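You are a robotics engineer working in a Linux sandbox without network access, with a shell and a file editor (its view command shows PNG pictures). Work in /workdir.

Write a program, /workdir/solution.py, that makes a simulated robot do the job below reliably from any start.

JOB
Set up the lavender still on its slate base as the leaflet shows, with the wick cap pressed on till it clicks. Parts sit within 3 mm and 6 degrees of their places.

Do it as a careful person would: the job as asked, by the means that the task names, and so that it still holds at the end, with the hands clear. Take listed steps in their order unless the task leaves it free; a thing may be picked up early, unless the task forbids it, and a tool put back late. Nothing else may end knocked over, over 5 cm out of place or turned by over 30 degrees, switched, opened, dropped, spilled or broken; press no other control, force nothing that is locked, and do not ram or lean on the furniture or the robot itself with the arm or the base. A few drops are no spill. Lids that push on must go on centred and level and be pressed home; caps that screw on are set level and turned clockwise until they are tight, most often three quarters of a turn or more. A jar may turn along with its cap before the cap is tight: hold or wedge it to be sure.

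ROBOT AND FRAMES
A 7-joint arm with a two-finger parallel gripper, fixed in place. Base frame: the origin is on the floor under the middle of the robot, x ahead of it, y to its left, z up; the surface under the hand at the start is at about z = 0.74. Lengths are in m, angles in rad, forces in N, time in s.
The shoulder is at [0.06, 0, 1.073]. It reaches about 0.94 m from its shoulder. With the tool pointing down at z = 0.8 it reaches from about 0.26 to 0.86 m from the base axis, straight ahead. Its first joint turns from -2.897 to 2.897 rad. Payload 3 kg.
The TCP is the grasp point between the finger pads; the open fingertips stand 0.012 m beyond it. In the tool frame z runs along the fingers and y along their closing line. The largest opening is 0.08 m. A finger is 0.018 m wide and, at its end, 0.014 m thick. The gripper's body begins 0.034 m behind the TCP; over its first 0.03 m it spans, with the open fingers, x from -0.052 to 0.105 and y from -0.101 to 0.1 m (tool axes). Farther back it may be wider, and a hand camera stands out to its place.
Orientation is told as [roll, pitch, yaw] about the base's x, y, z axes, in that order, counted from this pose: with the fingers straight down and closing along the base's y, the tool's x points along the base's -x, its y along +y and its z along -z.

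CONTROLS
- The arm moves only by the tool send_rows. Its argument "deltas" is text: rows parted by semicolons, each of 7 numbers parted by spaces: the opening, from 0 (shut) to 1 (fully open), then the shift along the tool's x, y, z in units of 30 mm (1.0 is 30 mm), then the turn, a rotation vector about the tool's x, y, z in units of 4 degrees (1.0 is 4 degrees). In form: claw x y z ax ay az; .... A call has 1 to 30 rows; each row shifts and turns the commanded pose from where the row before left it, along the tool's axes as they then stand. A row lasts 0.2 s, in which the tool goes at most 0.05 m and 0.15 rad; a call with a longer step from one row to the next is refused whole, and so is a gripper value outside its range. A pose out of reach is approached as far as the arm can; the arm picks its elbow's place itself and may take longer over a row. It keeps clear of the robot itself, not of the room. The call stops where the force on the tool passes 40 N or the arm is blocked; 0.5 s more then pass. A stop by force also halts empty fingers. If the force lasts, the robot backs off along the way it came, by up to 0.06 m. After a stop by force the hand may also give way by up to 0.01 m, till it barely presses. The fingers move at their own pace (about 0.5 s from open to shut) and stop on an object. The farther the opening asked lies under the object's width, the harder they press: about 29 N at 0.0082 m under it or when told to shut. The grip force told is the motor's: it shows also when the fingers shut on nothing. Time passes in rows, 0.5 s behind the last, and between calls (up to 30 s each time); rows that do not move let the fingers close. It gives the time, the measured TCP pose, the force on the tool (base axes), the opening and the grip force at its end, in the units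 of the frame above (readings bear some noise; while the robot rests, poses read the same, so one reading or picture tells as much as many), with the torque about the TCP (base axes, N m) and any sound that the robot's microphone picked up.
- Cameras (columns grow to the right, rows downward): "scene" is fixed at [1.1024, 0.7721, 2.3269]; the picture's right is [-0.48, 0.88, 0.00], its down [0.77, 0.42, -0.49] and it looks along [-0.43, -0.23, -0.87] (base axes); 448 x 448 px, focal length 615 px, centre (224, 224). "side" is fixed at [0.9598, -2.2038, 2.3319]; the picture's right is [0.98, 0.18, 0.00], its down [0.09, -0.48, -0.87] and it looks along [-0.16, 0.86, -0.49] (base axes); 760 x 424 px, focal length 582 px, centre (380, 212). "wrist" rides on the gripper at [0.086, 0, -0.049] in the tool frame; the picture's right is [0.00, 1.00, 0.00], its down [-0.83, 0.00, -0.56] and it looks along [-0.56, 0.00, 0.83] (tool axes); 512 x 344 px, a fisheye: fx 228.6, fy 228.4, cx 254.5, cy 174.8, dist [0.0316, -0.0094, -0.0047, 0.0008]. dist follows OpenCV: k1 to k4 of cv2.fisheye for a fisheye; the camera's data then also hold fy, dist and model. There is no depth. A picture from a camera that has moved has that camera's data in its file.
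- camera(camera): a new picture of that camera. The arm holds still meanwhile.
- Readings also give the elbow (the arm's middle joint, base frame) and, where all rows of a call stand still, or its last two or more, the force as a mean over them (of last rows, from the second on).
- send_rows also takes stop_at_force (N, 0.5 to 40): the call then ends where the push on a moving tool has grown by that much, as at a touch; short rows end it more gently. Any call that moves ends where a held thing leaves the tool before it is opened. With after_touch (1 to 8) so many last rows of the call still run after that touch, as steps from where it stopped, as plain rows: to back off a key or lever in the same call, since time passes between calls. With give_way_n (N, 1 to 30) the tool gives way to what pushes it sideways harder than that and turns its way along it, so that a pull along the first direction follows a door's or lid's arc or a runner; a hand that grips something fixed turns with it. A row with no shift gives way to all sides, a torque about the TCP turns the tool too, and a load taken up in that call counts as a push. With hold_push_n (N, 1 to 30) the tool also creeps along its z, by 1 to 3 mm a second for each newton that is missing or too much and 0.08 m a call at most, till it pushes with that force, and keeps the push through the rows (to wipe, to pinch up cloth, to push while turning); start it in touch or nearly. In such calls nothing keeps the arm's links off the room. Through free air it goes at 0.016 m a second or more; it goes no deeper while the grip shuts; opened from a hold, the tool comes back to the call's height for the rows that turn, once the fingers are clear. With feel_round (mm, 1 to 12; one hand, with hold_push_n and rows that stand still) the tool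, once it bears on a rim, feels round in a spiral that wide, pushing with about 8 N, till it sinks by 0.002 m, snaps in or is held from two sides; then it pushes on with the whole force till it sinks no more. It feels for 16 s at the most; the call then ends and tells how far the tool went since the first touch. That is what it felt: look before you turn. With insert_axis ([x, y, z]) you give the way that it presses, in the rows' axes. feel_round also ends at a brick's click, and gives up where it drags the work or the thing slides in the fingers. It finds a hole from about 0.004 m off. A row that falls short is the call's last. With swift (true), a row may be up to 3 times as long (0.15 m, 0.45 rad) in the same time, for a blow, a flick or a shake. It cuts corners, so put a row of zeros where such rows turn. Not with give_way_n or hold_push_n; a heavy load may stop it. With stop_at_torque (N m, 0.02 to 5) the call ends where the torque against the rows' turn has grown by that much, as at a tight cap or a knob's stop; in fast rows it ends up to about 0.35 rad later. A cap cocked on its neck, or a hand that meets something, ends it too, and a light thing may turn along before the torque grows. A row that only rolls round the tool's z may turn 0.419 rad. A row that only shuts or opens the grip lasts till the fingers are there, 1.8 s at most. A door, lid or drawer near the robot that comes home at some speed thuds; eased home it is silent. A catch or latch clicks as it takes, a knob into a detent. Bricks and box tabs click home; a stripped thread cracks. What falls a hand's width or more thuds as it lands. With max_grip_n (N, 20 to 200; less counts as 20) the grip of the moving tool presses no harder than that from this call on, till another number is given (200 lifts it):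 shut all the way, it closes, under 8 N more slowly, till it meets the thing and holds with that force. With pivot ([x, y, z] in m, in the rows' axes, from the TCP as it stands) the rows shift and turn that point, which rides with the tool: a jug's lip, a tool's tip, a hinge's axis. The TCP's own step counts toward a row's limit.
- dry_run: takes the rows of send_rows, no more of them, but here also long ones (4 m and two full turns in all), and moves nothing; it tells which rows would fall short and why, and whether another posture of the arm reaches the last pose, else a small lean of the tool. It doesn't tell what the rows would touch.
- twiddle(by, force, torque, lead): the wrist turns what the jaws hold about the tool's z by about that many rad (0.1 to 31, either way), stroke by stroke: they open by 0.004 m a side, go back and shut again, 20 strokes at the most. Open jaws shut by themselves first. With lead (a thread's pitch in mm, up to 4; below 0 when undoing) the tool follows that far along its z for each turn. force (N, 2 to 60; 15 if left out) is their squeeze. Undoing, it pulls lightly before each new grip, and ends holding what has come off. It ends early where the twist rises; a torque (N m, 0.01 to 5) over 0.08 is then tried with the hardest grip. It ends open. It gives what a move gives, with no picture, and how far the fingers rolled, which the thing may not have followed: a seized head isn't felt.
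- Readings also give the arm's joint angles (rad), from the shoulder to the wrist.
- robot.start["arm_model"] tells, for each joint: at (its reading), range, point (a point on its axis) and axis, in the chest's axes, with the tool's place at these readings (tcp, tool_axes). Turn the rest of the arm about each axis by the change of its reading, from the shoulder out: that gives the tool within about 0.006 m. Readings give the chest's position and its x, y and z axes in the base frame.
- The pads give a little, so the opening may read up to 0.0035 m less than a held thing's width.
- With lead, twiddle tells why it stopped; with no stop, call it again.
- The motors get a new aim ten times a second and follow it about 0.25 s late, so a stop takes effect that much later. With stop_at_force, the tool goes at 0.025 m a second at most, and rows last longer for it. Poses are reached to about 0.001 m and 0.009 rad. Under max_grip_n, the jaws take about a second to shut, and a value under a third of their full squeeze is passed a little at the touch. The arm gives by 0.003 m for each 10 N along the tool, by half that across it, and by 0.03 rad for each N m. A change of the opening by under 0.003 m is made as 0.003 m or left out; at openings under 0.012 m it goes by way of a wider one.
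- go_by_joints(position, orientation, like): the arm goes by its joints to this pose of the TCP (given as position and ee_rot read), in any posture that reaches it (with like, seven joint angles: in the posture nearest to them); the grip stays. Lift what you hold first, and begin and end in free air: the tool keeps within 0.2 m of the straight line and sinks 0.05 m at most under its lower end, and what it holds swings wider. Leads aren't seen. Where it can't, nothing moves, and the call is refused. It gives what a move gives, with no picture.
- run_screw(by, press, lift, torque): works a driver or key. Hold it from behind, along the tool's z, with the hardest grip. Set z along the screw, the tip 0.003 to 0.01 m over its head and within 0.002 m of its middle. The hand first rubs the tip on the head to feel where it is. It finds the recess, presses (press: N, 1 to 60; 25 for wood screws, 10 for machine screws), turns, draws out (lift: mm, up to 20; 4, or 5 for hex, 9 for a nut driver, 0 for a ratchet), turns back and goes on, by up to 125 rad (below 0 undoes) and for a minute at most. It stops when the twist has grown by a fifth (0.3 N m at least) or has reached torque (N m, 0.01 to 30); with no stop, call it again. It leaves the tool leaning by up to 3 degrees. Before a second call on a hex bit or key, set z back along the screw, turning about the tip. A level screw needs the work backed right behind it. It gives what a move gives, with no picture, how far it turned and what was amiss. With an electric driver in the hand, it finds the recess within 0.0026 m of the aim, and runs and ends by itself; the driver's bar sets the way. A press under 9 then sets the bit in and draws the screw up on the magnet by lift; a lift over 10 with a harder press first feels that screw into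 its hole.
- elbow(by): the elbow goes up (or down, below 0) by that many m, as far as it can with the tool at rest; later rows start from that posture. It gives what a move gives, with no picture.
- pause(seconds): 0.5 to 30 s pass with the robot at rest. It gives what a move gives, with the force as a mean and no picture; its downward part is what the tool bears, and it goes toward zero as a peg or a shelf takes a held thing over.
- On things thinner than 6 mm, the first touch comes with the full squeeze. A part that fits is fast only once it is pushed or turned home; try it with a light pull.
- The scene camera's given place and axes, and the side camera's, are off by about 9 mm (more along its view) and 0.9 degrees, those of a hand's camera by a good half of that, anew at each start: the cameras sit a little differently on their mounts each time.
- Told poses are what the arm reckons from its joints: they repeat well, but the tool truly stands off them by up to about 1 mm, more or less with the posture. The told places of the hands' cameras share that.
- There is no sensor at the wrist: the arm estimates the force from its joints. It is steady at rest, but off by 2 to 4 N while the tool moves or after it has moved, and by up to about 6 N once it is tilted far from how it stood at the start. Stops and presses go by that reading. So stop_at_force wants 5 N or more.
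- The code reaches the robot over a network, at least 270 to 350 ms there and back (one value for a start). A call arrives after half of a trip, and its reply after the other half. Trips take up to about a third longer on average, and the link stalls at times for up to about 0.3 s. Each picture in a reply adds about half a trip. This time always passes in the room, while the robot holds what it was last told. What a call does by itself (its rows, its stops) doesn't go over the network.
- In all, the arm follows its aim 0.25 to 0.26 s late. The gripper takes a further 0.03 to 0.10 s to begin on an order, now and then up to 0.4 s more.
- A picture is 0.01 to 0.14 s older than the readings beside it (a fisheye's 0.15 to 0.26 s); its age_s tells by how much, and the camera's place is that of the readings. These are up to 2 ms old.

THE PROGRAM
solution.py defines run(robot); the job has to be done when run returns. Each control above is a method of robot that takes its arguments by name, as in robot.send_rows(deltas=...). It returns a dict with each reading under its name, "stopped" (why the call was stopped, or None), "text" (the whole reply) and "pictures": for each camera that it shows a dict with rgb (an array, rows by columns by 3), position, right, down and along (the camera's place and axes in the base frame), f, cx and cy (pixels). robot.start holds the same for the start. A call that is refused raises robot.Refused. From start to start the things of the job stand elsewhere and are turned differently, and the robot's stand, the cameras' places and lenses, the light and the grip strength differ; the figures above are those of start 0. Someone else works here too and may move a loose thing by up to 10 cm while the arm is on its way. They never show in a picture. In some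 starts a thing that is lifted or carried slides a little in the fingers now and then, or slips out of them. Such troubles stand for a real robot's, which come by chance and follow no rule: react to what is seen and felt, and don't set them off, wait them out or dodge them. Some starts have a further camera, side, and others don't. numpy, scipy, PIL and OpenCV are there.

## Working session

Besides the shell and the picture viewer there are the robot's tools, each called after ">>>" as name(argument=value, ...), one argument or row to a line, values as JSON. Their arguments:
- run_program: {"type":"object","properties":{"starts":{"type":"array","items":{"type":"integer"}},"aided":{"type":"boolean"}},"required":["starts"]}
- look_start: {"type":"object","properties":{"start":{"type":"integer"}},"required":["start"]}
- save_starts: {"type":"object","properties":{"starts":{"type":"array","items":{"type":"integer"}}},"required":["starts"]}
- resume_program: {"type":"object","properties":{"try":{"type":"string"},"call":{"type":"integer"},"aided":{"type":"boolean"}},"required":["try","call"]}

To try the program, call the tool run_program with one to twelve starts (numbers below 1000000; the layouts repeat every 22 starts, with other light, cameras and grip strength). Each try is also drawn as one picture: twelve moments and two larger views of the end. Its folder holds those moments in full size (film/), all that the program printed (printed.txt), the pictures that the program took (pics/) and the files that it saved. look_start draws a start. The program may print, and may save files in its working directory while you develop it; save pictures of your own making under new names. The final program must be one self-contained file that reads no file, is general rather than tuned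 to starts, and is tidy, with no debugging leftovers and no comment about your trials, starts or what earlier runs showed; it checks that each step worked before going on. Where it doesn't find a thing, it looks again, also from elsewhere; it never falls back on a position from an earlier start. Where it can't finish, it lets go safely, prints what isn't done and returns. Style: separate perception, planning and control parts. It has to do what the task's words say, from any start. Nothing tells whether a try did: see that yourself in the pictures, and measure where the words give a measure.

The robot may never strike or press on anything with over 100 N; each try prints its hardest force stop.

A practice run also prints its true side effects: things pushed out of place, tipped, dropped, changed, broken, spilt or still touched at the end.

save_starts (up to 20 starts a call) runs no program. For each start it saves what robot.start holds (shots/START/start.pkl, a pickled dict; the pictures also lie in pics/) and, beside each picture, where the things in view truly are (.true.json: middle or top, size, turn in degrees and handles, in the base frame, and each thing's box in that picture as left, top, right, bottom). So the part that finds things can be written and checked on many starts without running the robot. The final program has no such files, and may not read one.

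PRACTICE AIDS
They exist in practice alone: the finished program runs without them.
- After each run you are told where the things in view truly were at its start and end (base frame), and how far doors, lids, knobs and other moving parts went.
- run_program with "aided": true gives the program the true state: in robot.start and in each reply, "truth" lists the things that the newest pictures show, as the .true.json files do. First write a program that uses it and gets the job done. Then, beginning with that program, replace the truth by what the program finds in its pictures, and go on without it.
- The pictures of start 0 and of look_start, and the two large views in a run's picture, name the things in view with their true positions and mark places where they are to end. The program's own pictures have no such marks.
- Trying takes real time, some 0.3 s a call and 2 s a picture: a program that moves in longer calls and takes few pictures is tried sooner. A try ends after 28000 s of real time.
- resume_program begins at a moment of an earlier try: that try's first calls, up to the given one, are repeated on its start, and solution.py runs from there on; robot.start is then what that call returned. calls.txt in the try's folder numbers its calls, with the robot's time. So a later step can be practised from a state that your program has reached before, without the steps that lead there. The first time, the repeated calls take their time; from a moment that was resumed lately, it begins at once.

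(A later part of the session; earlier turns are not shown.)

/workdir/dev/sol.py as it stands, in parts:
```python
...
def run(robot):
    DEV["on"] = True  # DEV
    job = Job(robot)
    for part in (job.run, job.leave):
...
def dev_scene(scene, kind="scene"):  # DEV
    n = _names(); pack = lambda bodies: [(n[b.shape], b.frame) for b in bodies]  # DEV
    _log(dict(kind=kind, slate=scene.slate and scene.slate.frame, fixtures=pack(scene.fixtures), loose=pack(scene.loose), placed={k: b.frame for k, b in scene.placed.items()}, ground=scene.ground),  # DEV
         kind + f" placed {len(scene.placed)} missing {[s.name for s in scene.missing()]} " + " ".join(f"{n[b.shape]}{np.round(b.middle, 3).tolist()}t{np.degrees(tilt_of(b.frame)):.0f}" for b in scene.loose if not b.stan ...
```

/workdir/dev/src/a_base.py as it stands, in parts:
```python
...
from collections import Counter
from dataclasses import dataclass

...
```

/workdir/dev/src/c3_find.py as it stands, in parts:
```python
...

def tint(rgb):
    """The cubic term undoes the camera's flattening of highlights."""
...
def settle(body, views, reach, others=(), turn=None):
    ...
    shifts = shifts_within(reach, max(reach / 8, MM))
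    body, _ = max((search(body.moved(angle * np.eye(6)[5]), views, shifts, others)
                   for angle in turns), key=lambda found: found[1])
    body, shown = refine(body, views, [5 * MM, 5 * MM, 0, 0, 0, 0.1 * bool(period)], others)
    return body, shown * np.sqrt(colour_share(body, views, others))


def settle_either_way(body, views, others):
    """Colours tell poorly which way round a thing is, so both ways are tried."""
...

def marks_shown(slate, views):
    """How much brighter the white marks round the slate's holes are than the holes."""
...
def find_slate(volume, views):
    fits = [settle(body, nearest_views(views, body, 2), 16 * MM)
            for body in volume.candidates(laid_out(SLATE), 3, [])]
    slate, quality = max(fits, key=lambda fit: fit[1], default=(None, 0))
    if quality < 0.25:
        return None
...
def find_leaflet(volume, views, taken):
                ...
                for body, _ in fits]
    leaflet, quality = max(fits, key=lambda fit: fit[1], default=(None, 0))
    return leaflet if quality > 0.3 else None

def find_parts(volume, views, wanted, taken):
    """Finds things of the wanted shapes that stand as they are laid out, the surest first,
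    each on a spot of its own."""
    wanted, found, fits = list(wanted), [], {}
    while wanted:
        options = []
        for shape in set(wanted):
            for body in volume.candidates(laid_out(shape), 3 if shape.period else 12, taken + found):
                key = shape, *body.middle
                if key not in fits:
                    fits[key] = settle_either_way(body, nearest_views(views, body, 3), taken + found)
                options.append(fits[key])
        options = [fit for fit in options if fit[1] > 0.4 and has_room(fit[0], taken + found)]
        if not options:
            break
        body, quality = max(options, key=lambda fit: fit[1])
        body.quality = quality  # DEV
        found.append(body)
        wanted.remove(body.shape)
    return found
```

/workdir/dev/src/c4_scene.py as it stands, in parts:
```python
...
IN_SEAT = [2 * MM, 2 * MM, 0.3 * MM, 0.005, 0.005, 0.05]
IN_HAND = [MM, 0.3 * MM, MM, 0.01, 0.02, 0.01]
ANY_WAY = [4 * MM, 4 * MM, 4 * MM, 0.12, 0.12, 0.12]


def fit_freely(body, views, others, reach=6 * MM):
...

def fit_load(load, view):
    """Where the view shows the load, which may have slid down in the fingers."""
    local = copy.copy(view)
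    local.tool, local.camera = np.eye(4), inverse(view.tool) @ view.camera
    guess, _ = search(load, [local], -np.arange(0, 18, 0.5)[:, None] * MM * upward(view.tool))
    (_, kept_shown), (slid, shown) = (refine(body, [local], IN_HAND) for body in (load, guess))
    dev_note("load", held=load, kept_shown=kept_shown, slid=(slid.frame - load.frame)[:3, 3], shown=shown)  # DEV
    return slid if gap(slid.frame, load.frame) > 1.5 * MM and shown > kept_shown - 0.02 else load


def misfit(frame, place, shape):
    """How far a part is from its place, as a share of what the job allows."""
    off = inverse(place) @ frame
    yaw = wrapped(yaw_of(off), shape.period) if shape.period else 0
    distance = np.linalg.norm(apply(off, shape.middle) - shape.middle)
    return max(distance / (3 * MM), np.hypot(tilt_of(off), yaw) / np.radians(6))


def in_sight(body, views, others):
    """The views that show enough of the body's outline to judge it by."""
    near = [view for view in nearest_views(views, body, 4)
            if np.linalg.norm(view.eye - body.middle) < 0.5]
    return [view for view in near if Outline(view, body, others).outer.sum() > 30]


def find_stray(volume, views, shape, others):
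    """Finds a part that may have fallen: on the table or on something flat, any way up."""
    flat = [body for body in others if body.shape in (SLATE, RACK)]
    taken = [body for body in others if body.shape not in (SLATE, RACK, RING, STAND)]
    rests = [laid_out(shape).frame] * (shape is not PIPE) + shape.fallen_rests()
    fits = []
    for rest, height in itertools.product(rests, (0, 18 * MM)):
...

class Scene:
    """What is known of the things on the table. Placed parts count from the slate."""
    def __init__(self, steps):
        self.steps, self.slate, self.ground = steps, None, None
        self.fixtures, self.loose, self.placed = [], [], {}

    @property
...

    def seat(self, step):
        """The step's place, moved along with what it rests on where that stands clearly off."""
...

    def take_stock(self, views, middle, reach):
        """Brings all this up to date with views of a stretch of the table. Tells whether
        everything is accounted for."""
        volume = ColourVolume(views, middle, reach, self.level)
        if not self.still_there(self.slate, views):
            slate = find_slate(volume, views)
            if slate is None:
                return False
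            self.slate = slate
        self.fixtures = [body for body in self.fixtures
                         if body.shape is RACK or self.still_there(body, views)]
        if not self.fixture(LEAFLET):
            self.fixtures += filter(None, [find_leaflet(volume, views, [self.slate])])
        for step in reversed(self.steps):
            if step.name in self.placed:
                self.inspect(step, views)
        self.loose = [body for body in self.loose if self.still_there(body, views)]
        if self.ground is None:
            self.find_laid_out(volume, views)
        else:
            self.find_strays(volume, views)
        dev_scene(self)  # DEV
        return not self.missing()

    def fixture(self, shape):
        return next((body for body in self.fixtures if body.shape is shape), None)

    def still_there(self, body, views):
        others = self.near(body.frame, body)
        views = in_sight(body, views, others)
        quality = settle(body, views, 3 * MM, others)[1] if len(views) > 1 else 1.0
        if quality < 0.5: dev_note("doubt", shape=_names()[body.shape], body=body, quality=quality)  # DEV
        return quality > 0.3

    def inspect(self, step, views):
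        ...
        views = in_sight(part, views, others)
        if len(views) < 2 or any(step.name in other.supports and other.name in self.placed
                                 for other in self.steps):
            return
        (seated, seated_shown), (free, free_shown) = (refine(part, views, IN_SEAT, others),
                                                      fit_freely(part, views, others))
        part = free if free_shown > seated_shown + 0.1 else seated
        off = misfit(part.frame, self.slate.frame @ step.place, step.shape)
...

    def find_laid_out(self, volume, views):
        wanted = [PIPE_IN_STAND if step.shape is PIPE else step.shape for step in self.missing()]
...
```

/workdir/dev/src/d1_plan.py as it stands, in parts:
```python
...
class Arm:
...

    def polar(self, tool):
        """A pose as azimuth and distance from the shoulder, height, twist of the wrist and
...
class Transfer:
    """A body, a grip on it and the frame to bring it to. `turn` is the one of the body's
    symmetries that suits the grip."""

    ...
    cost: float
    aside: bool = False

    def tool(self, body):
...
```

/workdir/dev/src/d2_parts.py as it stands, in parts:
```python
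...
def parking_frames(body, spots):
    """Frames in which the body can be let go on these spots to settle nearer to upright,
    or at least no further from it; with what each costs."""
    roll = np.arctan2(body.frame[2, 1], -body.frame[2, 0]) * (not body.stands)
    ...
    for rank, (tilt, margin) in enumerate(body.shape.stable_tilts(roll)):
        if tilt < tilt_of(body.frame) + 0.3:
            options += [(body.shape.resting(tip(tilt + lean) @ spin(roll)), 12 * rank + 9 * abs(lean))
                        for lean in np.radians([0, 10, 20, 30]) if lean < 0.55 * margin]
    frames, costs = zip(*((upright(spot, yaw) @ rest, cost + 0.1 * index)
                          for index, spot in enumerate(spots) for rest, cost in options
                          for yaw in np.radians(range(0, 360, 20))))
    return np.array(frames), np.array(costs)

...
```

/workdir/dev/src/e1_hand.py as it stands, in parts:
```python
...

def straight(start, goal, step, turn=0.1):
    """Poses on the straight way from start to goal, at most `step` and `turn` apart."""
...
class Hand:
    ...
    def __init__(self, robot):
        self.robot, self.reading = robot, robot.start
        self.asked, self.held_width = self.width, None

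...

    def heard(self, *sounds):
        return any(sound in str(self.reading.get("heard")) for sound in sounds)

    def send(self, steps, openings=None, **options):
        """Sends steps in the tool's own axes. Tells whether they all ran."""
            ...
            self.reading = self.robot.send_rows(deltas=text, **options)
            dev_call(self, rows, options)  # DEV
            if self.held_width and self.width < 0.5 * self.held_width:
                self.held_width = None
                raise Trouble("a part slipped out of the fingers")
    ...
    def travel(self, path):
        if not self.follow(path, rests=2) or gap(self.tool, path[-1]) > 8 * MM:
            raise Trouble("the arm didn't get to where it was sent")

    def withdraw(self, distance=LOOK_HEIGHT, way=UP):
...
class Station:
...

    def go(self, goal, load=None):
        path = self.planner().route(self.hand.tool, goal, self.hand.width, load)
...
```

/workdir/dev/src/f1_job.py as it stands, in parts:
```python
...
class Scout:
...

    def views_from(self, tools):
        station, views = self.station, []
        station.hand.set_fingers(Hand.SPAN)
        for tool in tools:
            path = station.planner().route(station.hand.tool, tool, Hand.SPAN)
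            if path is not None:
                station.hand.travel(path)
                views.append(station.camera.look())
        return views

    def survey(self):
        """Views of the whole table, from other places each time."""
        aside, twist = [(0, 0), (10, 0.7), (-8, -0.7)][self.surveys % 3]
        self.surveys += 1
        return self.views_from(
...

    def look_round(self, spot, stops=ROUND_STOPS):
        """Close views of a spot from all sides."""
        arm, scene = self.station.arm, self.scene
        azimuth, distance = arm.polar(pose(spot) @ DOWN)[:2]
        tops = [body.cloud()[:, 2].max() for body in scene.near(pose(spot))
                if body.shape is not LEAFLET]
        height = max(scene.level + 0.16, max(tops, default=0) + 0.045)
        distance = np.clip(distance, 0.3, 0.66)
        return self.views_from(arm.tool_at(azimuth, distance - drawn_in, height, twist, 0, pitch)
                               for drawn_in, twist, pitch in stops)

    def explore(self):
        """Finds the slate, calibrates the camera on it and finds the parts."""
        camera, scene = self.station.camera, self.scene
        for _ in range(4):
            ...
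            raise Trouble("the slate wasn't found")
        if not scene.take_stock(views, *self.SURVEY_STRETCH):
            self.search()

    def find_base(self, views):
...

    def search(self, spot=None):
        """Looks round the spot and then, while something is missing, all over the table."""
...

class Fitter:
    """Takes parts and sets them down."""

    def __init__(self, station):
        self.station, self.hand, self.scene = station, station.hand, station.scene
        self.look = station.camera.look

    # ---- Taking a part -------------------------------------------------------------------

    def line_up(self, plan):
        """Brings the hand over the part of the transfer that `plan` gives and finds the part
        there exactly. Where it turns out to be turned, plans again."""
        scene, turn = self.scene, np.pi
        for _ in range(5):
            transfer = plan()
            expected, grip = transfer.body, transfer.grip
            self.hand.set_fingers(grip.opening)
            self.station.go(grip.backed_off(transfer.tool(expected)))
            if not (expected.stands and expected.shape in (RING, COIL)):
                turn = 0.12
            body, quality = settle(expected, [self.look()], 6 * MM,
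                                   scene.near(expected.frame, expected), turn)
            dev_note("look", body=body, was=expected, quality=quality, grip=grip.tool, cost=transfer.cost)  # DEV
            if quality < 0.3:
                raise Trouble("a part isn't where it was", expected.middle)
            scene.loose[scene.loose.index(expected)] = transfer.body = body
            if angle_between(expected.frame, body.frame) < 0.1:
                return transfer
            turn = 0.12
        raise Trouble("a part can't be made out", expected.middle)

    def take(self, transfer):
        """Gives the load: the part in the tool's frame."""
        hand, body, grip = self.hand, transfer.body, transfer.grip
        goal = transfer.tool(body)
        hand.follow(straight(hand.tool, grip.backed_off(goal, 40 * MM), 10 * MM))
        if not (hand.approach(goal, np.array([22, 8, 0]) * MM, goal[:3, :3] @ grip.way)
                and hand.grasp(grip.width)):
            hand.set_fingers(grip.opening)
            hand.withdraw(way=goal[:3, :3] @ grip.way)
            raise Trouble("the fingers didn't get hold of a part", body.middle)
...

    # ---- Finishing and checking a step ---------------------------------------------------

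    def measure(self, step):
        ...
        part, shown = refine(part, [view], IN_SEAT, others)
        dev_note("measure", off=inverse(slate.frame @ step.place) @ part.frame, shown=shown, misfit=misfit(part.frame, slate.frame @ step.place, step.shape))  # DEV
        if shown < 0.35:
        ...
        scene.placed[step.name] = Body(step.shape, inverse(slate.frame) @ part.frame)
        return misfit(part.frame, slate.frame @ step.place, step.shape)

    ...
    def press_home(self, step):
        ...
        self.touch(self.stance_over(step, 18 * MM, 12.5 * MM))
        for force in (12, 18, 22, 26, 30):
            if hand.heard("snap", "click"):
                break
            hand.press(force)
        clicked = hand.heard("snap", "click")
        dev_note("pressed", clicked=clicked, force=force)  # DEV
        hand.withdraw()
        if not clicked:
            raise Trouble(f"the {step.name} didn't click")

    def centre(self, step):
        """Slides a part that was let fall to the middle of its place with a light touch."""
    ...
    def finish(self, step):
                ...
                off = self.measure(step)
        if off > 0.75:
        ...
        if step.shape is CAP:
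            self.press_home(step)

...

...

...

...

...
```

```bash
cd /workdir/dev; cp -r src src_v2; python - <<'E'
def sub(p,old,new):
    s=open(p).read();assert s.count(old)==1,(p,old,s.count(old));open(p,'w').write(s.replace(old,new))
def between(p,a,b,new):
    s=open(p).read();i=s.index(a);j=s.index(b,i) if b else len(s);open(p,'w').write(s[:i]+new+s[j:])
p='src/c3_find.py'
between(p,'def settle_either_way','def marks_shown','''def weigh(body, views, others):
    """Fits a body that colours suggest, either way round; it counts less if only one view
    shows it."""
    ways = [body, body.moved(np.pi * np.eye(6)[5])][:1 + (turning(body)[0] > 4)]
    turn = np.pi if body.shape is RING else None
    views = nearest_views(views, body, 3)
    body, quality = best_of(settle(way, views, 8 * MM, others, turn) for way in ways)
    return body, quality * len(nearest_views(views, body, 2)) / 2


def best_of(fits):
    return max(fits, key=lambda fit: fit[1], default=(None, 0.0))


''')
sub(p,'''    body, _ = max((search(body.moved(angle * np.eye(6)[5]), views, shifts, others)
                   for angle in turns), key=lambda found: found[1])
    body, shown = refine(body, views, [5 * MM, 5 * MM, 0, 0, 0, 0.1 * bool(period)], others)
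    return body, shown * np.sqrt(colour_share(body, views, others))''','''    body, _ = best_of(search(body.moved(angle * np.eye(6)[5]), views, shifts, others)
                      for angle in turns)
    body, shown = refine(body, views, [5 * MM, 5 * MM, 0, 0, 0, 0.1 * bool(period)], others)
    return body, shown * np.sqrt(colour_share(body, views, others))''')
sub(p,'''    fits = [settle(body, nearest_views(views, body, 2), 16 * MM)
            for body in volume.candidates(laid_out(SLATE), 3, [])]
    slate, quality = max(fits, key=lambda fit: fit[1], default=(None, 0))
''','''    slate, quality = best_of(settle(body, nearest_views(views, body, 2), reach, turn=0.15)
                             for body in volume.candidates(laid_out(SLATE), 3, [])
                             for reach in (16 * MM, 40 * MM, 56 * MM))
''')
sub(p,'leaflet, quality = max(fits, key=lambda fit: fit[1], default=(None, 0))','leaflet, quality = best_of(fits)')
between(p,'def find_parts',None,'''def find_parts(volume, views, wanted, taken):
    """Finds things of the wanted shapes that stand as they are laid out, the surest first,
    each on a spot of its own. Also gives the fits that were too poor to go by."""
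    wanted, found, fits = list(wanted), [], {}
    while True:
        options = []
        for shape in set(wanted):
            for body in volume.candidates(laid_out(shape), 3 if shape.period else 12, taken + found):
                key = shape, *body.middle
                if key not in fits:
                    fits[key] = weigh(body, views, taken + found)
                options.append(fits[key])
        options = [fit for fit in options if has_room(fit[0], taken + found)]
        body, quality = best_of(options)
        if quality < SURE:
            return found, options
        body.quality = quality  # DEV
        found.append(body)
        wanted.remove(body.shape)
''')
sub(p,'''def tint(rgb):''','''# Qualities of a fit: enough to take a thing as found, to keep believing in it, to look closer.
SURE, PLAUSIBLE, WORTH_A_LOOK = 0.4, 0.3, 0.18


def tint(rgb):''')

p='src/c4_scene.py'
sub(p,'IN_HAND = [MM, 0.3 * MM, MM, 0.01, 0.02, 0.01]','IN_HAND = [2 * MM, MM, 2 * MM, 0.02, 0.03, 0.04]')
sub(p,'ANY_WAY = [4 * MM, 4 * MM, 4 * MM, 0.12, 0.12, 0.12]\n','ANY_WAY = [4 * MM, 4 * MM, 4 * MM, 0.12, 0.12, 0.12]\nSITS_WELL = 0.8\n')
between(p,'def fit_load','def misfit','''def fit_load(load, view):
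    """Where the view shows the load, which may have slid or turned between the pads."""
    local = copy.copy(view)
    local.tool, local.camera = np.eye(4), inverse(view.tool) @ view.camera
    down = -upward(view.tool)
    along_pads = grid(np.arange(-9, 9.1, 0.7), [0], np.arange(-4, 12.1, 0.7)).reshape(-1, 3) * MM
    frames = [tip(pitch) @ load.frame for pitch in np.radians([0, -4, 4, -8, 8])]
    if load.shape is RING:
        frames += [load.frame @ spin(turn) for turn in np.radians([-4, -2, 2, 4])]
    guesses = [search(Body(load.shape, frame), [local], along_pads)[0] for frame in frames]
    guesses += [search(load, [local], np.outer(np.arange(*depths, 0.5), down) * MM)[0]
                for depths in ((1.5, 12), (12, 24))]

    def weighed(guess):
        """The fit's merit falls with how unusual such a slide is."""
        body, shown = refine(guess, [local], IN_HAND, reaches=(3, 3, 2, 2, 1.5, 1.5))
        slide = body.frame @ inverse(load.frame)
        shift = slide[:3, 3] / MM
        drop, aside = shift @ down, abs(np.cross(shift, down)[1])
        doubt = (0.03 * (guess is not load) + 0.002 * abs(drop) + 0.02 * max(-drop, 0)
                 + 0.008 * aside + 0.008 * abs(np.degrees(rotvec_of(slide)[1])))
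        return body, 0.6 * shown + 0.4 * search(body, [local], np.zeros((1, 3)))[1] - doubt

    fits = [weighed(guess) for guess in (load, *guesses)]
    body, merit = best_of(fits)
    moves = apply(body.frame, load.shape.hull) - apply(load.frame, load.shape.hull)
    dev_note("load", held=load, kept=fits[0][1], merit=merit, slid=body.frame @ inverse(load.frame), most=np.abs(moves).max() * 1000)  # DEV
    return body if np.abs(moves).max() > 1.6 * MM else load


''')
between(p,'def find_stray(','class Scene','''def rests_of(shape):
    """The shape in each way that it may come to rest, on the table or on something flat."""
    if shape is LEG:
        standing = [laid_out(LEG).frame]
    else:
        standing = [upright(height * UP) for height in (0, FLAT_TOP) if shape is not PIPE]
    lying = [raised(rest, height) for rest in shape.fallen_rests() for height in (0, FLAT_TOP)]
    return [Body(shape, frame) for frame in standing + lying]


def stray_fits(volume, views, shape, others, seeds):
    """Fits for a part that may have fallen or been moved. `seeds` are frames worth trying."""
    flat = [body for body in others if body.shape in (SLATE, RACK)]
    taken = [body for body in others if body.shape not in (SLATE, RACK, RING, STAND)]
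    bodies = [Body(shape, frame) for frame in seeds]
    for rest in rests_of(shape):
        is_raised = rest.footprint[0, 2] > 5 * MM
        bodies += [body for body in volume.candidates(rest, 30, taken)
                   if any(base.covers(body.middle[None])[0] for base in flat) == is_raised][:3]
    fits = sorted((weigh(body, views, others) for body in bodies), key=lambda fit: -fit[1])
    for body, _ in fits[:3]:
        near = nearest_views(views, body, 4)
        if len(near) > 1:
            leaning, shown = fit_freely(body, near, others)
            fits.append((leaning, shown * np.sqrt(colour_share(leaning, near, others)) - 0.08))
    return fits


''')
sub(p,'''        self.fixtures, self.loose, self.placed = [], [], {}
''','''        self.fixtures, self.loose, self.placed, self.leads = [], [], {}, []
''')
between(p,'    def take_stock','    def fixture(','''    def take_stock(self, views, middle, reach):
        """Brings all this up to date with views of a stretch of the table. Tells whether
        everything is accounted for; if not, `leads` holds spots that want a closer look."""
        volume, self.leads = ColourVolume(views, middle, reach, self.level), []
        if not self.still_there(self.slate, views):
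            slate = find_slate(volume, views)
            if slate is None:
                return False
            self.slate = slate
        self.fixtures = [body for body in self.fixtures
                         if body.shape is RACK or self.still_there(body, views)]
        if not self.fixture(LEAFLET):
            self.fixtures += filter(None, [find_leaflet(volume, views, [self.slate])])
        for step in reversed(self.steps):
            if step.name in self.placed and not self.is_covered(step):
                self.inspect(step, views)
        self.loose = [body for body in self.loose if self.still_there(body, views)]
        if self.ground is None:
            doubtful = self.find_laid_out(volume, views)
        else:
            doubtful = self.find_strays(volume, views, middle)
        self.leads = [body.middle for body, quality in sorted(doubtful, key=lambda fit: -fit[1])
                      if quality > WORTH_A_LOOK]
        dev_scene(self)  # DEV
        return not self.missing()

    def is_covered(self, step):
        """Whether another placed part rests on this one or stands over it."""
        return any(step.name in other.supports
                   or (level_gap(other.place, step.place) < MM and other.place[2, 3] > step.place[2, 3])
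                   for other in self.steps if other.name in self.placed)

''')
sub(p,'return quality > 0.3','return quality > PLAUSIBLE')
between(p,'        if len(views) < 2 or any(','        (seated, seated_shown)','''        if len(views) < 2:
            return
''')
between(p,'        part = free if free_shown','    def find_laid_out','''        seen = free if free_shown > seated_shown + 0.1 else seated
        off = misfit(seen.frame, self.slate.frame @ self.aim(step), step.shape)
        dev_note("inspect", name=step.name, seated_shown=seated_shown, free_shown=free_shown, off=off, part=inverse(self.slate.frame @ step.place) @ seen.frame)  # DEV
        if max(seated_shown, free_shown) < 0.25:
            del self.placed[step.name]
        elif off > SITS_WELL and not step.drop:
            del self.placed[step.name]
            self.loose.append(seen)
        else:
            frame = shifted(part.frame, seen.middle - part.middle)
            self.placed[step.name] = Body(step.shape, inverse(self.slate.frame) @ frame)

''')
sub(p,'''    def take_stock(self''','''    def aim(self, step):
        """What a placed part is judged against. The cap centres itself on the burner."""
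        return self.seat(step) if step.shape is CAP else step.place

    def take_stock(self''')
between(p,'    def find_laid_out',None,'''    def add_pipe(self, frame):
        self.fixtures = [body for body in self.fixtures if body.shape is not STAND]
        self.fixtures.append(Body(STAND, frame))
        self.loose.append(Body(PIPE, frame))

    def find_laid_out(self, volume, views):
        """Looks for the parts as they stand at the start. Gives the doubtful fits."""
        wanted = [PIPE_IN_STAND if step.shape is PIPE else step.shape for step in self.missing()]
        found, doubtful = find_parts(volume, views, wanted, self.bodies())
        for body in found:
            if body.shape is PIPE_IN_STAND:
                self.add_pipe(body.frame)
            else:
                self.loose.append(body)
        if not self.missing():
            legs = np.array([body.frame[:2, 3] for body in self.loose if body.shape is LEG])
            x, y = np.linalg.svd(legs - legs.mean(0))[2][0]
            self.fixtures.append(Body(RACK, upright((*legs.mean(0), self.level), np.arctan2(y, x))))
            self.ground = np.array([body.middle[:2] for body in (self.slate, *self.loose)])
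        return doubtful

    def find_strays(self, volume, views, middle):
        """Looks for the missing parts, wherever and however they lie. Only a fit near the
        middle of the views is taken; gives the others."""
        doubtful = []
        for step in self.missing():
            place = self.slate.frame @ step.place
            seeds = [] if self.is_covered(step) else [place]
            if step.shape is PIPE:
                taken = [body for body in self.bodies() if body.shape is not STAND]
                stands = find_parts(volume, views, [PIPE_IN_STAND], taken)[0]
                seeds += [body.frame for body in stands]
            fits = stray_fits(volume, views, step.shape, self.bodies(), seeds)
            body, quality = best_of(fits)
            dev_note("stray", shape=_names()[step.shape], body=body, quality=quality, middle=np.array(middle))  # DEV
            if quality < SURE or np.linalg.norm(body.middle[:2] - middle[:2]) > CLOSE_BY:
                doubtful += fits
            elif misfit(body.frame, place, step.shape) < (2 if step.drop else SITS_WELL):
                self.placed[step.name] = Body(step.shape, inverse(self.slate.frame) @ body.frame)
            elif step.shape is PIPE and body.stands:
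                self.add_pipe(body.frame)
            else:
                self.loose.append(body)
        return doubtful
''')
sub(p,'SITS_WELL = 0.8\n','SITS_WELL = 0.8\nCLOSE_BY = 0.09\nFLAT_TOP = 18 * MM\n')

p='src/e1_hand.py'
sub(p,'self.asked, self.held_width = self.width, None','self.asked, self.held_width, self.clicks = self.width, None, 0')
between(p,'    def heard(','    def send(','')
sub(p,'''            dev_call(self, rows, options)  # DEV
''','''            dev_call(self, rows, options)  # DEV
            self.clicks += any(word in str(self.reading.get("heard")) for word in ("snap", "click"))
''')
sub(p,'''            raise Trouble("the arm didn't get to where it was sent")
''','''            raise Blocked("the arm didn't get to where it was sent")

    def raise_elbow(self):
        self.reading = self.robot.elbow(by=0.1)
        dev_call(self, [], dict(elbow=self.reading["joint angles"]))  # DEV
''')
sub(p,'''def straight(start''','''class Blocked(Trouble):
    """The hand or the arm met something on its way."""


def straight(start''')
between(p,'    def go(self',None,'''    def route(self, goal, load=None):
        """Routes are planned for a raised elbow, which drifts aside as the arm moves."""
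        hand = self.hand
        if load is None and self.arm.wrist_drift(hand.tool, hand.reading["joint angles"]) > 8 * MM:
            hand.raise_elbow()
        return self.planner().route(hand.tool, goal, hand.width, load)

    def go(self, goal, load=None):
        path = self.route(goal, load)
        if path is None:
            raise Blocked("there is no clear route")
        dev_drop(self, path, load)  # DEV
        self.hand.travel(path)
''')
p='src/d1_plan.py'
sub(p,'''    def polar(self, tool):''','''    def wrist_drift(self, tool, angles):
        """How far the wrist is, at these angles, from where `solve` would have it."""
        return np.linalg.norm(self.forward(np.array([angles]))[1][0, 5] - self.solve([tool])[1][0, 5, :3])

    def polar(self, tool):''')
E
grep -n "heard" -r ../runs/012_start5/log.txt | head -3; grep -h -o "heard[^|]*" ../runs/012_*/log.txt | sort | uniq -c
```

```text
117:   c93 t212.1 n4 {'hold_push_n': 10} p[0.4818, 0.5888, 0.7961] F[1.0, 1.0, 0.3] w0.0244 g43.4 mean force: [0.11, -0.89, 6.1] | heard: snap
      6 heard: snap
```

```bash
cd /workdir/dev; grep -h -E "^(sunk|pushed|felt|pressed) \[wick" ../runs/012_*/log.txt | uniq | head -30; cat > ed.py <<'E'
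def sub(p,old,new):
    s=open(p).read();assert s.count(old)==1,(p,old,s.count(old));open(p,'w').write(s.replace(old,new))
def between(p,a,b,new):
    s=open(p).read();i=s.index(a);j=s.index(b,i) if b else len(s);open(p,'w').write(s[:i]+new+s[j:])
E
python - <<'E'
from ed import *
p='src/c4_scene.py'
between(p,'    def add_pipe',None,'''    def set_stand(self, frame):
        self.fixtures = [body for body in self.fixtures if body.shape is not STAND]
        self.fixtures.append(Body(STAND, frame))

    def find_laid_out(self, volume, views):
        """Looks for the parts as they stand at the start. Gives the doubtful fits."""
        wanted = [PIPE_IN_STAND if step.shape is PIPE else step.shape for step in self.missing()]
        found, doubtful = find_parts(volume, views, wanted, self.bodies())
        for body in found:
            if body.shape is PIPE_IN_STAND:
                self.set_stand(body.frame)
                body = Body(PIPE, body.frame)
            self.loose.append(body)
        if not self.missing():
            self.rack_holes = [body.frame for body in self.loose if body.shape is LEG]
            legs = np.array(self.rack_holes)[:, :2, 3]
            x, y = np.linalg.svd(legs - legs.mean(0))[2][0]
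            self.fixtures.append(Body(RACK, upright((*legs.mean(0), self.level), np.arctan2(y, x))))
            self.ground = np.array([body.middle[:2] for body in (self.slate, *self.loose)])
        return doubtful

    def find_strays(self, volume, views, middle):
        """Looks for the missing parts, wherever and however they lie. Only a fit near the
        middle of the views is taken; gives the others."""
        doubtful = []
        for shape in [step.shape for step in self.missing()]:
            places = [(step, self.slate.frame @ step.place) for step in self.open_steps(shape)]
            seeds = [place for _, place in places] + self.last_rests.get(shape, [])
            if shape is PIPE:
                taken = [body for body in self.bodies() if body.shape is not STAND]
                for body in find_parts(volume, views, [PIPE_IN_STAND], taken)[0]:
                    self.set_stand(body.frame)
                    seeds.append(body.frame)
            fits = stray_fits(volume, views, shape, self.bodies(), seeds)
            body, quality = best_of(fits)
            dev_note("stray", shape=_names()[shape], body=body, quality=quality, middle=np.array(middle))  # DEV
            if quality < SURE or np.linalg.norm(body.middle[:2] - middle[:2]) > CLOSE_BY:
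                doubtful += fits
                continue
            for step, place in places:
                if misfit(body.frame, place, shape) < (2 if step.drop else SITS_WELL):
                    self.placed[step.name] = Body(shape, inverse(self.slate.frame) @ body.frame)
                    break
            else:
                self.loose.append(body)
        return doubtful
''')
sub(p,'''        self.fixtures, self.loose, self.placed, self.leads = [], [], {}, []
''','''        self.fixtures, self.loose, self.placed = [], [], {}
        self.rack_holes, self.last_rests, self.leads = [], {}, []
''')
sub(p,'''    def seat(self, step):''','''    def open_steps(self, shape):
        """The steps for parts of this shape whose places are empty and ready."""
        return [step for step in self.steps if step.shape is shape and step.name not in self.placed
                and all(name in self.placed for name in step.supports)]

    def empty_holders(self, shape):
        """The frames at which a part that can't stand by itself can be put away."""
        holders = {LEG: self.rack_holes,
                   PIPE: [body.frame for body in self.fixtures if body.shape is STAND]}
        return [frame for frame in holders.get(shape, [])
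                if not any(body.stands and gap(body.frame, frame) < 10 * MM for body in self.loose)]

    def seat(self, step):''')

p='src/d2_parts.py'
sub(p,'''    frames, costs = zip(*((upright(spot, yaw) @ rest, cost + 0.1 * index)
                          for index, spot in enumerate(spots) for rest, cost in options
                          for yaw in np.radians(range(0, 360, 20))))
    return np.array(frames), np.array(costs)''','''    return [(upright(spot, yaw) @ rest, cost + 0.1 * index) for index, spot in enumerate(spots)
            for rest, cost in options for yaw in np.radians(range(0, 360, 20))]''')
sub(p,'if tilt < tilt_of(body.frame) + 0.3:','if tilt < tilt_of(body.frame) + 0.3 and margin > 0.15:')
sub(p,'or at least no further from it; with what each costs.','or at least no further from it; each with what it costs.')
p='src/d1_plan.py'
sub(p,'''    """A body, a grip on it and the frame to bring it to. `turn` is the one of the body's
    symmetries that suits the grip."""''','''    """A body, a grip on it and the frame to bring it to. `turn` is the one of the body's
    symmetries that suits the grip; `step` is None if the body is only set aside."""''')
sub(p,'    aside: bool = False\n','    step: "Step" = None\n')
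p='src/e1_hand.py'
sub(p,'self.asked, self.held_width, self.clicks = self.width, None, 0','self.asked, self.held_width, self.heard_click = self.width, None, False')
sub(p,'self.clicks += any(','self.heard_click |= any(')

p='src/f1_job.py'
between(p,'    def views_from','    def survey','''    def views_from(self, tools):
        station, views = self.station, []
        station.hand.set_fingers(Hand.SPAN)
        for tool in tools:
            path = station.route(tool)
            try:
                if path is not None:
                    station.hand.travel(path)
                    views.append(station.camera.look())
            except Blocked:
                station.hand.withdraw()
        return views

''')
between(p,'    def look_round','    def explore','''    def look_round(self, spot, stops=ROUND_STOPS):
        """Close views of a spot from all sides. For a far spot the hand leans outward."""
        arm, scene = self.station.arm, self.scene
        azimuth, distance = arm.polar(pose(spot) @ DOWN)[:2]
        tops = [body.cloud()[:, 2].max() for body in scene.near(pose(spot))
                if body.shape is not LEAFLET]
        height = max(scene.level + 0.16, max(tops, default=0) + 0.045)
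        lean = np.clip((distance - 0.62) / 0.5, 0, 0.45)
        distance = np.clip(distance - (height - scene.level) * np.tan(lean), 0.3, 0.72)
        return self.views_from(arm.tool_at(azimuth, distance - drawn_in, height, twist,
                                           -lean * np.sin(twist), pitch - lean * np.cos(twist))
                               for drawn_in, twist, pitch in stops)

''')
sub(p,'''        if not scene.take_stock(views, *self.SURVEY_STRETCH):
            self.search()
''','''        found = scene.take_stock(views, *self.SURVEY_STRETCH) or self.follow_leads([])
        if not (found or any(self.search() for _ in range(3))):
            raise Trouble(f"not to be found: {', '.join(step.name for step in scene.missing())}")
''')
between(p,'    def search(','class Fitter','''    def examine(self, spot, visited):
        visited.append(spot[:2])
        views = self.look_round(spot)
        return bool(views) and self.scene.take_stock(views, spot, 0.22)

    def follow_leads(self, visited):
        """Looks closer at the likeliest spots not yet visited, till all is accounted for."""
        leads = list(self.scene.leads)
        for _ in range(3):
            leads = [lead for lead in leads
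                     if all(np.linalg.norm(lead[:2] - spot) > 0.06 for spot in visited)]
            if not leads:
                return False
            if self.examine(leads[0], visited):
                return True
            leads = self.scene.leads[:1] + leads
        return False

    def search(self, spot=None):
        """Looks round the spot and then, while something is missing, all over the table.
        Tells whether everything is accounted for."""
        visited = []
        return (spot is not None and (self.examine(spot, visited) or self.follow_leads(visited))
                or self.scene.take_stock(self.survey(), *self.SURVEY_STRETCH)
                or self.follow_leads(visited))


''')
between(p,'class Fitter','    # ---- Finishing and checking','''class Fitter:
    """Takes parts and sets them down. The load is the held part in the tool's frame."""

    SEATED = 1.8 * MM

    def __init__(self, station):
        self.station, self.hand, self.scene = station, station.hand, station.scene
        self.look = station.camera.look
        self.transfer, self.load, self.load_as_taken = None, None, None

    # ---- Taking a part -------------------------------------------------------------------

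    def line_up(self, plan):
        """Brings the hand over the part of the transfer that `plan` gives and finds the part
        there exactly. Where it turns out to be turned or shifted, plans again."""
        scene, turn = self.scene, np.pi
        for _ in range(5):
            self.transfer = transfer = plan()
            expected, grip = transfer.body, transfer.grip
            self.hand.set_fingers(grip.opening)
            self.station.go(grip.backed_off(transfer.tool(expected)))
            if not (expected.stands and expected.shape in (RING, COIL)):
                turn = 0.12
            views, others = [self.look()], scene.near(expected.frame, expected)
            body, quality = settle(expected, views, 6 * MM, others, turn)
            if quality < 0.55:
                body, quality = best_of([(body, quality), settle(expected, views, 14 * MM, others)])
            dev_note("look", body=body, was=expected, quality=quality, grip=grip.tool, cost=transfer.cost, to=transfer.step and transfer.step.name)  # DEV
            if quality < PLAUSIBLE:
                raise Trouble("a part isn't where it was", expected.middle)
            scene.loose[scene.loose.index(expected)] = transfer.body = body
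            if angle_between(expected.frame, body.frame) < 0.1 and gap(expected.frame, body.frame) < 7 * MM:
                return transfer
            turn = 0.12
        raise Trouble("a part can't be made out", expected.middle)

    def take(self):
        hand, transfer = self.hand, self.transfer
        body, grip = transfer.body, transfer.grip
        goal = transfer.tool(body)
        way = goal[:3, :3] @ grip.way
        hand.follow(straight(hand.tool, grip.backed_off(goal, 40 * MM), 10 * MM))
        if not (hand.approach(goal, np.array([22, 8, 0]) * MM, way) and hand.grasp(grip.width)):
            hand.set_fingers(grip.opening)
            hand.withdraw(way=way)
            raise Blocked("the fingers didn't get hold of a part", body.middle)
        view = self.look()
        self.scene.loose.remove(body)
        self.scene.last_rests[body.shape] = [body.frame]
        held = inverse(view.tool) @ body.frame @ transfer.turn
        dev_note("shut", held=held, shown=refine(body, [view], IN_SEAT)[1])  # DEV
        centred = (inverse(grip.tool) - held)[1, 3]
        self.load = self.load_as_taken = Body(body.shape, shifted(held, (0, centred, 0)))
        hand.withdraw()

    # ---- Setting it down -----------------------------------------------------------------

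    def check_load(self):
        view = self.look()
        self.load = fit_load(self.load, view)
        return view

    def carry(self, target, depth):
        """Brings the load over the target. Gives a view from there."""
        self.station.go(raised(target @ inverse(self.load.frame), depth + 30 * MM), self.load)
        return self.check_load()

    def slate_in(self, view, *in_front):
        scene = self.scene
        slate, shown = refine(scene.slate, [view], ON_TABLE, [*in_front, *scene.built()])
        dev_note("slate", slate=slate, was=scene.slate, shown=shown)  # DEV
        if shown < 0.45:
            raise Trouble("the slate isn't where it was", scene.slate.middle)
        if gap(slate.frame, scene.slate.frame) > 1.5 * MM:
            scene.slate = slate
        return slate

    def insert(self, target, depth, feel):
        """Lowers the load into its seat at the target. Gives how far it then stands proud."""
        hand, goal = self.hand, target @ inverse(self.load.frame)

        def proud():
            return (hand.tool @ self.load.frame - target)[2, 3]

        if (hand.approach(goal, depth + np.array([16, 8, 2.5]) * MM)
                and not hand.sink((hand.tool - goal)[2, 3] + 8 * MM)):
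            self.load = self.load_as_taken
            dev_note("sunk", touched=False)  # DEV
            return np.inf
        dev_note("sunk", proud=proud() * 1000, miss=(hand.tool @ self.load.frame - target)[:3, 3])  # DEV
        if proud() > self.SEATED:
            self.check_load()
        if proud() > self.SEATED:
            hand.press(10)
            dev_note("pushed", proud=proud() * 1000)  # DEV
        if proud() > self.SEATED and feel:
            hand.press(10, rows=5, feel_round=4)
            dev_note("felt", proud=proud() * 1000, text=hand.reading["text"])  # DEV
        return proud()

    def hover(self, target):
        """Lowers the load to a target at which it is to touch nothing."""
        goal = target @ inverse(self.load.frame)
        return 0.0 if self.hand.approach(goal, np.array([24, 16, 11, 5, 0]) * MM) else np.inf

    def install(self):
        scene, hand, step = self.scene, self.hand, self.transfer.step
        turn = inverse(raised(scene.slate.frame @ step.place, step.drop)) @ self.transfer.target
        place = scene.seat(step) @ turn
        for attempt in range(3):
            view = self.carry(scene.slate.frame @ place, step.depth)
            slate = self.slate_in(view, Body(step.shape, view.tool @ self.load.frame))
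            if step.drop:
                proud = self.hover(raised(slate.frame @ place, step.drop))
            else:
                proud = self.insert(slate.frame @ place, step.depth, feel=attempt > 0)
            if (proud < np.clip(0.4 * step.depth, self.SEATED, 4.5 * MM)
                    or step.shape is CAP and hand.heard_click):
                break
            hand.withdraw(step.depth + 30 * MM)
        else:
            raise Trouble(f"the {step.name} won't go in", slate.middle)
        hand.let_go(self.transfer.grip)
        scene.placed[step.name] = Body(step.shape, place)
        if proud > self.SEATED and step.shape is not CAP:
            raise Trouble(f"the {step.name} may sit high", (slate.frame @ place)[:3, 3])

    def set_down(self, target):
        """Sets the load down on the table or in a holder; it has to be found again."""
        depth = 14 * MM
        for attempt in range(3):
            if attempt:
                self.hand.withdraw(depth + 30 * MM)
            self.carry(target, depth)
            if self.insert(target, depth, feel=attempt > 0) < 6 * MM:
                break
        self.hand.let_go(self.transfer.grip)
        self.scene.last_rests[self.load.shape] = [target]

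''')
sub(p,'''        dev_note("measure", off=inverse(slate.frame @ step.place) @ part.frame, shown=shown, misfit=misfit(part.frame, slate.frame @ step.place, step.shape))  # DEV''','''        dev_note("measure", off=inverse(slate.frame @ step.place) @ part.frame, shown=shown, misfit=misfit(part.frame, slate.frame @ scene.aim(step), step.shape))  # DEV''')
sub(p,'return misfit(part.frame, slate.frame @ step.place, step.shape)','return misfit(part.frame, slate.frame @ scene.aim(step), step.shape)')
between(p,'        for force in (12, 18','    def centre','''        for force in (12, 18, 22, 26, 30):
            if hand.heard_click:
                break
            hand.press(force)
        dev_note("pressed", clicked=hand.heard_click, force=force)  # DEV
        hand.withdraw()
        if not hand.heard_click:
            raise Trouble(f"the {step.name} didn't click")

''')
sub(p,'if off > 0.75:','if off > SITS_WELL:')
sub(p,'''        if step.shape is CAP:
            self.press_home(step)''','''        if step.shape is CAP and not self.hand.heard_click:
            self.press_home(step)''')
sub(p,'    ROUNDS = 60\n','    ROUNDS_A_STEP = 12\n')
between(p,'    def direct(','def run(robot)','''    def direct(self, step, body):
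        """The transfer of this body to the step's place."""
        target = raised(self.scene.slate.frame @ step.place, step.drop)
        transfer = self.station.planner(body).transfer(body, self.grips(body),
                                                       target @ step.shape.turns())
        return transfer and replace(transfer, step=step)

    def aside(self, body):
        """The transfer of this body to a holder or a free spot, as near to upright as can be."""
        planner = self.station.planner(body)
        spots = planner.free_spots(self.scene.ground, body.shape.extent + 15 * MM)
        options = parking_frames(body, spots) + [
            (holder @ turn, 0.0) for holder in self.scene.empty_holders(body.shape)
            for turn in body.shape.turns()]
        if not options:
            return None
        return planner.transfer(body, self.grips(body), *map(np.array, zip(*options)))

    def plan(self, step):
        """The next transfer for the step. A fallen part comes first, and may go to any
        place of its kind. Where no part can go straight to its place, one is set aside."""
        bodies = [body for body in self.scene.loose if body.shape is step.shape]
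        if not bodies:
            raise Trouble(f"the {step.name} is missing")
        fallen = [body for body in bodies if not body.stands][:1]
        pairs = itertools.product(self.scene.open_steps(step.shape) if fallen else [step],
                                  fallen or bodies)
        transfers = list(filter(None, itertools.starmap(self.direct, pairs)))
        if transfers:
            return min(transfers, key=lambda transfer: transfer.cost)
        wanted = (fallen or bodies)[0]
        nearest = sorted(self.scene.loose, key=lambda body: level_gap(body.frame, wanted.frame))
        for body in nearest[:4]:
            transfer = self.aside(body)
            if transfer:
                return transfer
        raise Trouble(f"there is no way to take the {step.name}", wanted.middle)

    def shun(self, transfer):
        """Makes this grip and those like it less welcome."""
        for grip in self.grips(transfer.body):
            if (gap(grip.tool, transfer.grip.tool) < 15 * MM
                    and angle_between(grip.tool, transfer.grip.tool) < 0.25):
                grip.cost += 2

    def move_part(self, step):
        """One transfer. If it fails, the part goes back to where it was."""
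        fitter = self.fitter
        try:
            transfer = fitter.line_up(lambda: self.plan(step))
            fitter.take()
            if transfer.step:
                fitter.install()
            else:
                fitter.set_down(transfer.target)
                self.scout.search(transfer.target[:3, 3])
        except Trouble as trouble:
            if isinstance(trouble, Blocked):
                self.shun(fitter.transfer)
            if self.hand.held_width:
                self.hand.withdraw(30 * MM)
                fitter.set_down(transfer.body.frame @ transfer.turn)
                self.scene.loose.append(transfer.body)
            raise

    def advance(self):
        """Finishes a part that has been placed, or else moves the next one."""
        undone = self.undone()
        step = next((step for step in undone if step.name in self.scene.placed), undone[0])
        if step.name in self.scene.placed:
            self.fitter.finish(step)
            self.finished.add(step.name)
        else:
            self.move_part(step)
        if not self.undone():
            self.scout.search(self.scene.slate.middle)

    def run(self):
        self.scout.explore()
        rounds = Counter()
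        while self.undone():
            name = self.undone()[0].name
            DEV["step"] = name  # DEV
            dev_state(self)  # DEV
            rounds[name] += 1
            if rounds[name] > self.ROUNDS_A_STEP:
                raise Trouble(f"the {name} has been tried often enough")
            try:
                self.advance()
            except Trouble as trouble:
                print(f"At the {name}: {trouble}.")
                dev_note("trouble", what=str(trouble), tool=self.hand.tool)  # DEV
                dev_scene(self.scene, "before")  # DEV
                spot = self.hand.tool[:3, 3] if trouble.spot is None else trouble.spot
                self.step_back(40 * MM)
                self.scout.search(spot)

    def step_back(self, height=0.1):
        """Sets down whatever is still held, and takes the hand away."""
        hand = self.hand
        if hand.held_width:
            hand.sink(hand.tool[2, 3] - self.scene.level)
            hand.set_fingers(hand.width + 14 * MM)
        hand.withdraw(height)


''')
sub(p,'job.leave)','job.step_back)')
sub('src/a_base.py','from dataclasses import dataclass','from dataclasses import dataclass, replace')
E
```

```text
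sunk [wick cap] touched=True proud=6.1 miss=[-0.3, -0.0, 6.1]
pushed [wick cap] proud=1.5
pressed [wick cap] clicked=True force=18
sunk [wick cap] touched=True proud=6.23 miss=[0.2, 0.2, 6.2]
pushed [wick cap] proud=1.33
sunk [wick cap] touched=True proud=-3.72 miss=[-0.2, -0.3, -3.7]
pressed [wick cap] clicked=True force=26
sunk [wick cap] touched=True proud=1.18 miss=[0.6, -0.5, 1.2]
pressed [wick cap] clicked=True force=26
sunk [wick cap] touched=True proud=6.61 miss=[-0.1, -0.4, 6.6]
pressed [wick cap] clicked=True force=26
sunk [wick cap] touched=True proud=6.4 miss=[0.6, 0.6, 6.4]
pushed [wick cap] proud=0.602
pressed [wick cap] clicked=False force=30
sunk [wick cap] touched=True proud=2.02 miss=[0.2, -0.2, 2.0]
pushed [wick cap] proud=1.62
pressed [wick cap] clicked=True force=22
```

```bash
cd /workdir/dev; cat >> src/g_dev.py <<'E'
def dev_state(job):  # DEV
    dev_scene(job.scene, "state"); s = job.scene; c = job.station.camera; n = _names()  # DEV
    _log(dict(kind="more", call=DEV["calls"], step=DEV["step"], finished=set(job.finished), rack_holes=s.rack_holes, last_rests={n[k]: v for k, v in s.last_rests.items()}, mount=c.mount, table=c.table, offsets=c.offsets, click=job.hand.heard_click, start=DEV.get("start")), f"round at call {DEV['calls']}")  # DEV
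def dev_drop(station, path, load):  # DEV
    if load is None or not DEV.get("drops"): return  # DEV
    name = _names()[load.shape]  # DEV
    if name not in DEV["drops"] or DEV["rng"].random() > (0.35 if name == "LEG" else 1): return  # DEV
    DEV["drops"].remove(name); hand = station.hand  # DEV
    k = int(DEV["rng"].uniform(0, 0.75) * len(path)); poses = [hand.tool, *path[:k + 2]]  # DEV
    steps = [inverse(a) @ b for a, b in zip(poses, poses[1:])]; w = hand.width + 10 * MM  # DEV
    dev_note("drop", name=name, at=poses[-1] @ load.frame, k=k, n=len(path))  # DEV
    hand.held_width = None; hand.send(steps + [np.eye(4)], [0] * (len(steps) - 2) + [w] * 3); hand.asked = w  # DEV
    raise Trouble("a part slipped out of the fingers")  # DEV
E
cat > x3.py <<'E'

_run = run
def run(robot):
    seed = int(abs(robot.start["pictures"]["scene"]["position"][0]) * 1e5) + 1
    rng = DEV["rng"] = np.random.default_rng(seed)
    names = "BURNER BEAKER CAP LEG RING BOILER BUCKET COLUMN COIL CARTRIDGE HEAD PIPE".split()
    DEV["drops"] = [n for n in names if rng.random() < 0.5 or n == "LEG"]
    print("drops", DEV["drops"])
    _run(robot)
E
python - <<'E'
from ed import *
sub('src/f1_job.py','''    DEV["on"] = True  # DEV
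''','''    DEV["on"] = True; DEV["start"] = {k: v for k, v in robot.start.items() if k in ("arm_model", "chest position")}  # DEV
''')
sub('src/g_dev.py','''    _log(dict(kind=kind, slate''','''    _log(dict(kind=kind, step=DEV.get("step"), slate''')
E
sh build.sh; python -m pyflakes sol.py 2>/dev/null; cat > h6.py <<'E'
from logs import *
class R:
    def __init__(s,start): s.start=start
st=pickle.load(open('/workdir/shots/0/start.pkl','rb'))
lean=lambda t:np.degrees(np.arccos(min(-t[2,2],1)))
def mkjob(sc):
    job=Job(R(st));job.station.scene=job.scene=job.fitter.scene=job.scout.scene=sc
    if not sc.rack_holes: sc.rack_holes=[b.frame for b in sc.loose if b.shape is LEG and b.stands]
    return job
if __name__=='__main__':
  for run in sys.argv[1:]:
    sc=mkscene(pickle.load(open(f'/tmp/sc_{run}.pkl','rb')));job=mkjob(sc);out=[]
    for step in sc.steps:
        t0=time.time();tr=job.plan(step);tool=tr.tool(tr.body);g=tr.grip
        if tr.step is None: out.append(f'{step.name} ASIDE');break
        pl=job.station.planner();ok=pl.route(job.hand.tool,g.backed_off(tool),g.opening) is not None
        sc.loose.remove(tr.body);pl=job.station.planner();load=Body(step.shape,inverse(g.tool))
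        tgt=raised(tr.target,-step.drop)
        ok2=pl.route(raised(tool,0.06),raised(tgt@g.tool,step.depth+0.03),g.width,load) is not None
        if lean(tool)>1 or not(ok and ok2): out.append(f'{step.name} c{tr.cost:.1f} l{lean(tool):.0f} {"" if ok and ok2 else (ok,ok2)}')
        sc.placed[step.name]=Body(step.shape,inverse(sc.slate.frame)@tgt)
    print(run,out,flush=True)
E
(python h6.py 012_start0 008_start1 013_start2 012_start3 010_start4 012_start5 012_start6 013_start7 013_start8 013_start9 > /tmp/a.txt 2>&1 &  python h6.py 012_start10 012_start11 010_start12 013_start13 013_start14 013_start15 013_start16 013_start17 013_start18 013_start19 > /tmp/b.txt 2>&1; wait); cat /tmp/a.txt /tmp/b.txt
```

```text
012_start0 ['burner c2.8 l8 ', 'pipe c4.5 l22 ']
008_start1 ['wick cap c4.3 l16 ', 'column c2.0 l8 ', 'cartridge c2.0 l8 ', 'head c2.7 l16 ', 'pipe c4.7 l32 ']
013_start2 ['burner c3.0 l8 ', 'pipe c4.8 l7 ']
012_start3 ['column c1.2 l8 ', 'pipe c1.7 l7 ']
010_start4 ['wick cap c1.8 l8 ', 'cartridge c1.6 l8 ', 'pipe c8.8 l39 ']
012_start5 ['beaker c4.0 l24 ', 'drop ring c3.0 l8 ', 'boiler c1.8 l8 ', 'pipe c8.2 l34 ']
012_start6 ['wick cap c3.5 l16 ', 'cartridge c1.6 l8 ', 'pipe c9.8 l40 ']
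013_start7 ['burner c1.6 l8 ', 'beaker c2.1 l8 ', 'wick cap c1.9 l8 ', 'cartridge c3.5 l8 ']
013_start8 ['burner c1.7 l8 ', 'beaker c1.8 l8 ', 'wick cap c1.5 l8 ', 'column c2.9 l16 ', 'cartridge c2.0 l8 ', 'head c1.5 l8 ', 'pipe c2.9 l11 ']
013_start9 ['wick cap c2.3 l8 ', 'drop ring c3.8 l16 ', 'cartridge ASIDE']
012_start10 ['burner c2.6 l16 ', 'wick cap c2.5 l8 ', 'leg 1 c2.5 l16 ', 'leg 2 c3.8 l24 ', 'boiler c1.5 l8 ', 'column c1.9 l8 ', 'cartridge c2.7 l16 ', 'head c2.1 l16 ', 'pipe c4.6 l22 ']
012_start11 ['beaker c1.3 l8 ', 'wick cap c1.9 l8 ', 'leg 4 c2.4 l16 ', 'leg 6 c2.9 l16 ', 'coil c1.3 l8 ', 'pipe c9.1 l37 ']
010_start12 ['beaker c1.2 l8 ', 'column c1.7 l8 ', 'cartridge c1.7 l8 ', 'pipe c4.4 l11 ']
013_start13 ['burner c1.5 l8 ', 'wick cap c1.9 l8 ']
013_start14 ['burner c2.6 l8 ', 'wick cap c6.5 l40 ', 'cartridge c1.9 l8 ', 'pipe c3.6 l17 ']
013_start15 ['burner c3.8 l16 ', 'beaker c1.2 l8 ', 'wick cap c2.7 l8 ', 'leg 1 c2.3 l16 ', 'leg 2 c3.7 l24 ', 'boiler c1.3 l8 ', 'column c1.5 l8 ', 'cartridge c2.2 l8 ', 'head c2.3 l16 ']
013_start16 ['burner c1.8 l8 ', 'beaker c1.2 l8 ', 'wick cap c2.4 l8 ', 'leg 4 c1.8 l8 ', 'leg 6 c3.1 l16 ', 'coil c1.3 l8 ', 'pipe c3.4 l15 ']
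013_start17 ['beaker c1.5 l8 ', 'leg 6 c2.8 l16 ', 'cartridge c1.5 l8 ', 'head c2.3 l16 ', 'pipe c8.2 l32 ']
013_start18 ['burner c1.8 l8 ', 'beaker c1.2 l8 ', 'wick cap c3.0 l16 ', 'leg 1 c1.3 l8 ', 'leg 2 c2.6 l16 ', 'column c2.0 l8 ', 'cartridge c1.6 l8 ', 'head c1.3 l8 ']
013_start19 ['burner c1.4 l8 ', 'beaker c2.6 l16 ', 'leg 4 c4.2 l24 ', 'leg 6 c6.1 l32 ', 'coil c2.2 l16 ', 'cartridge c1.9 l8 ', 'pipe c5.5 l22 ']
```

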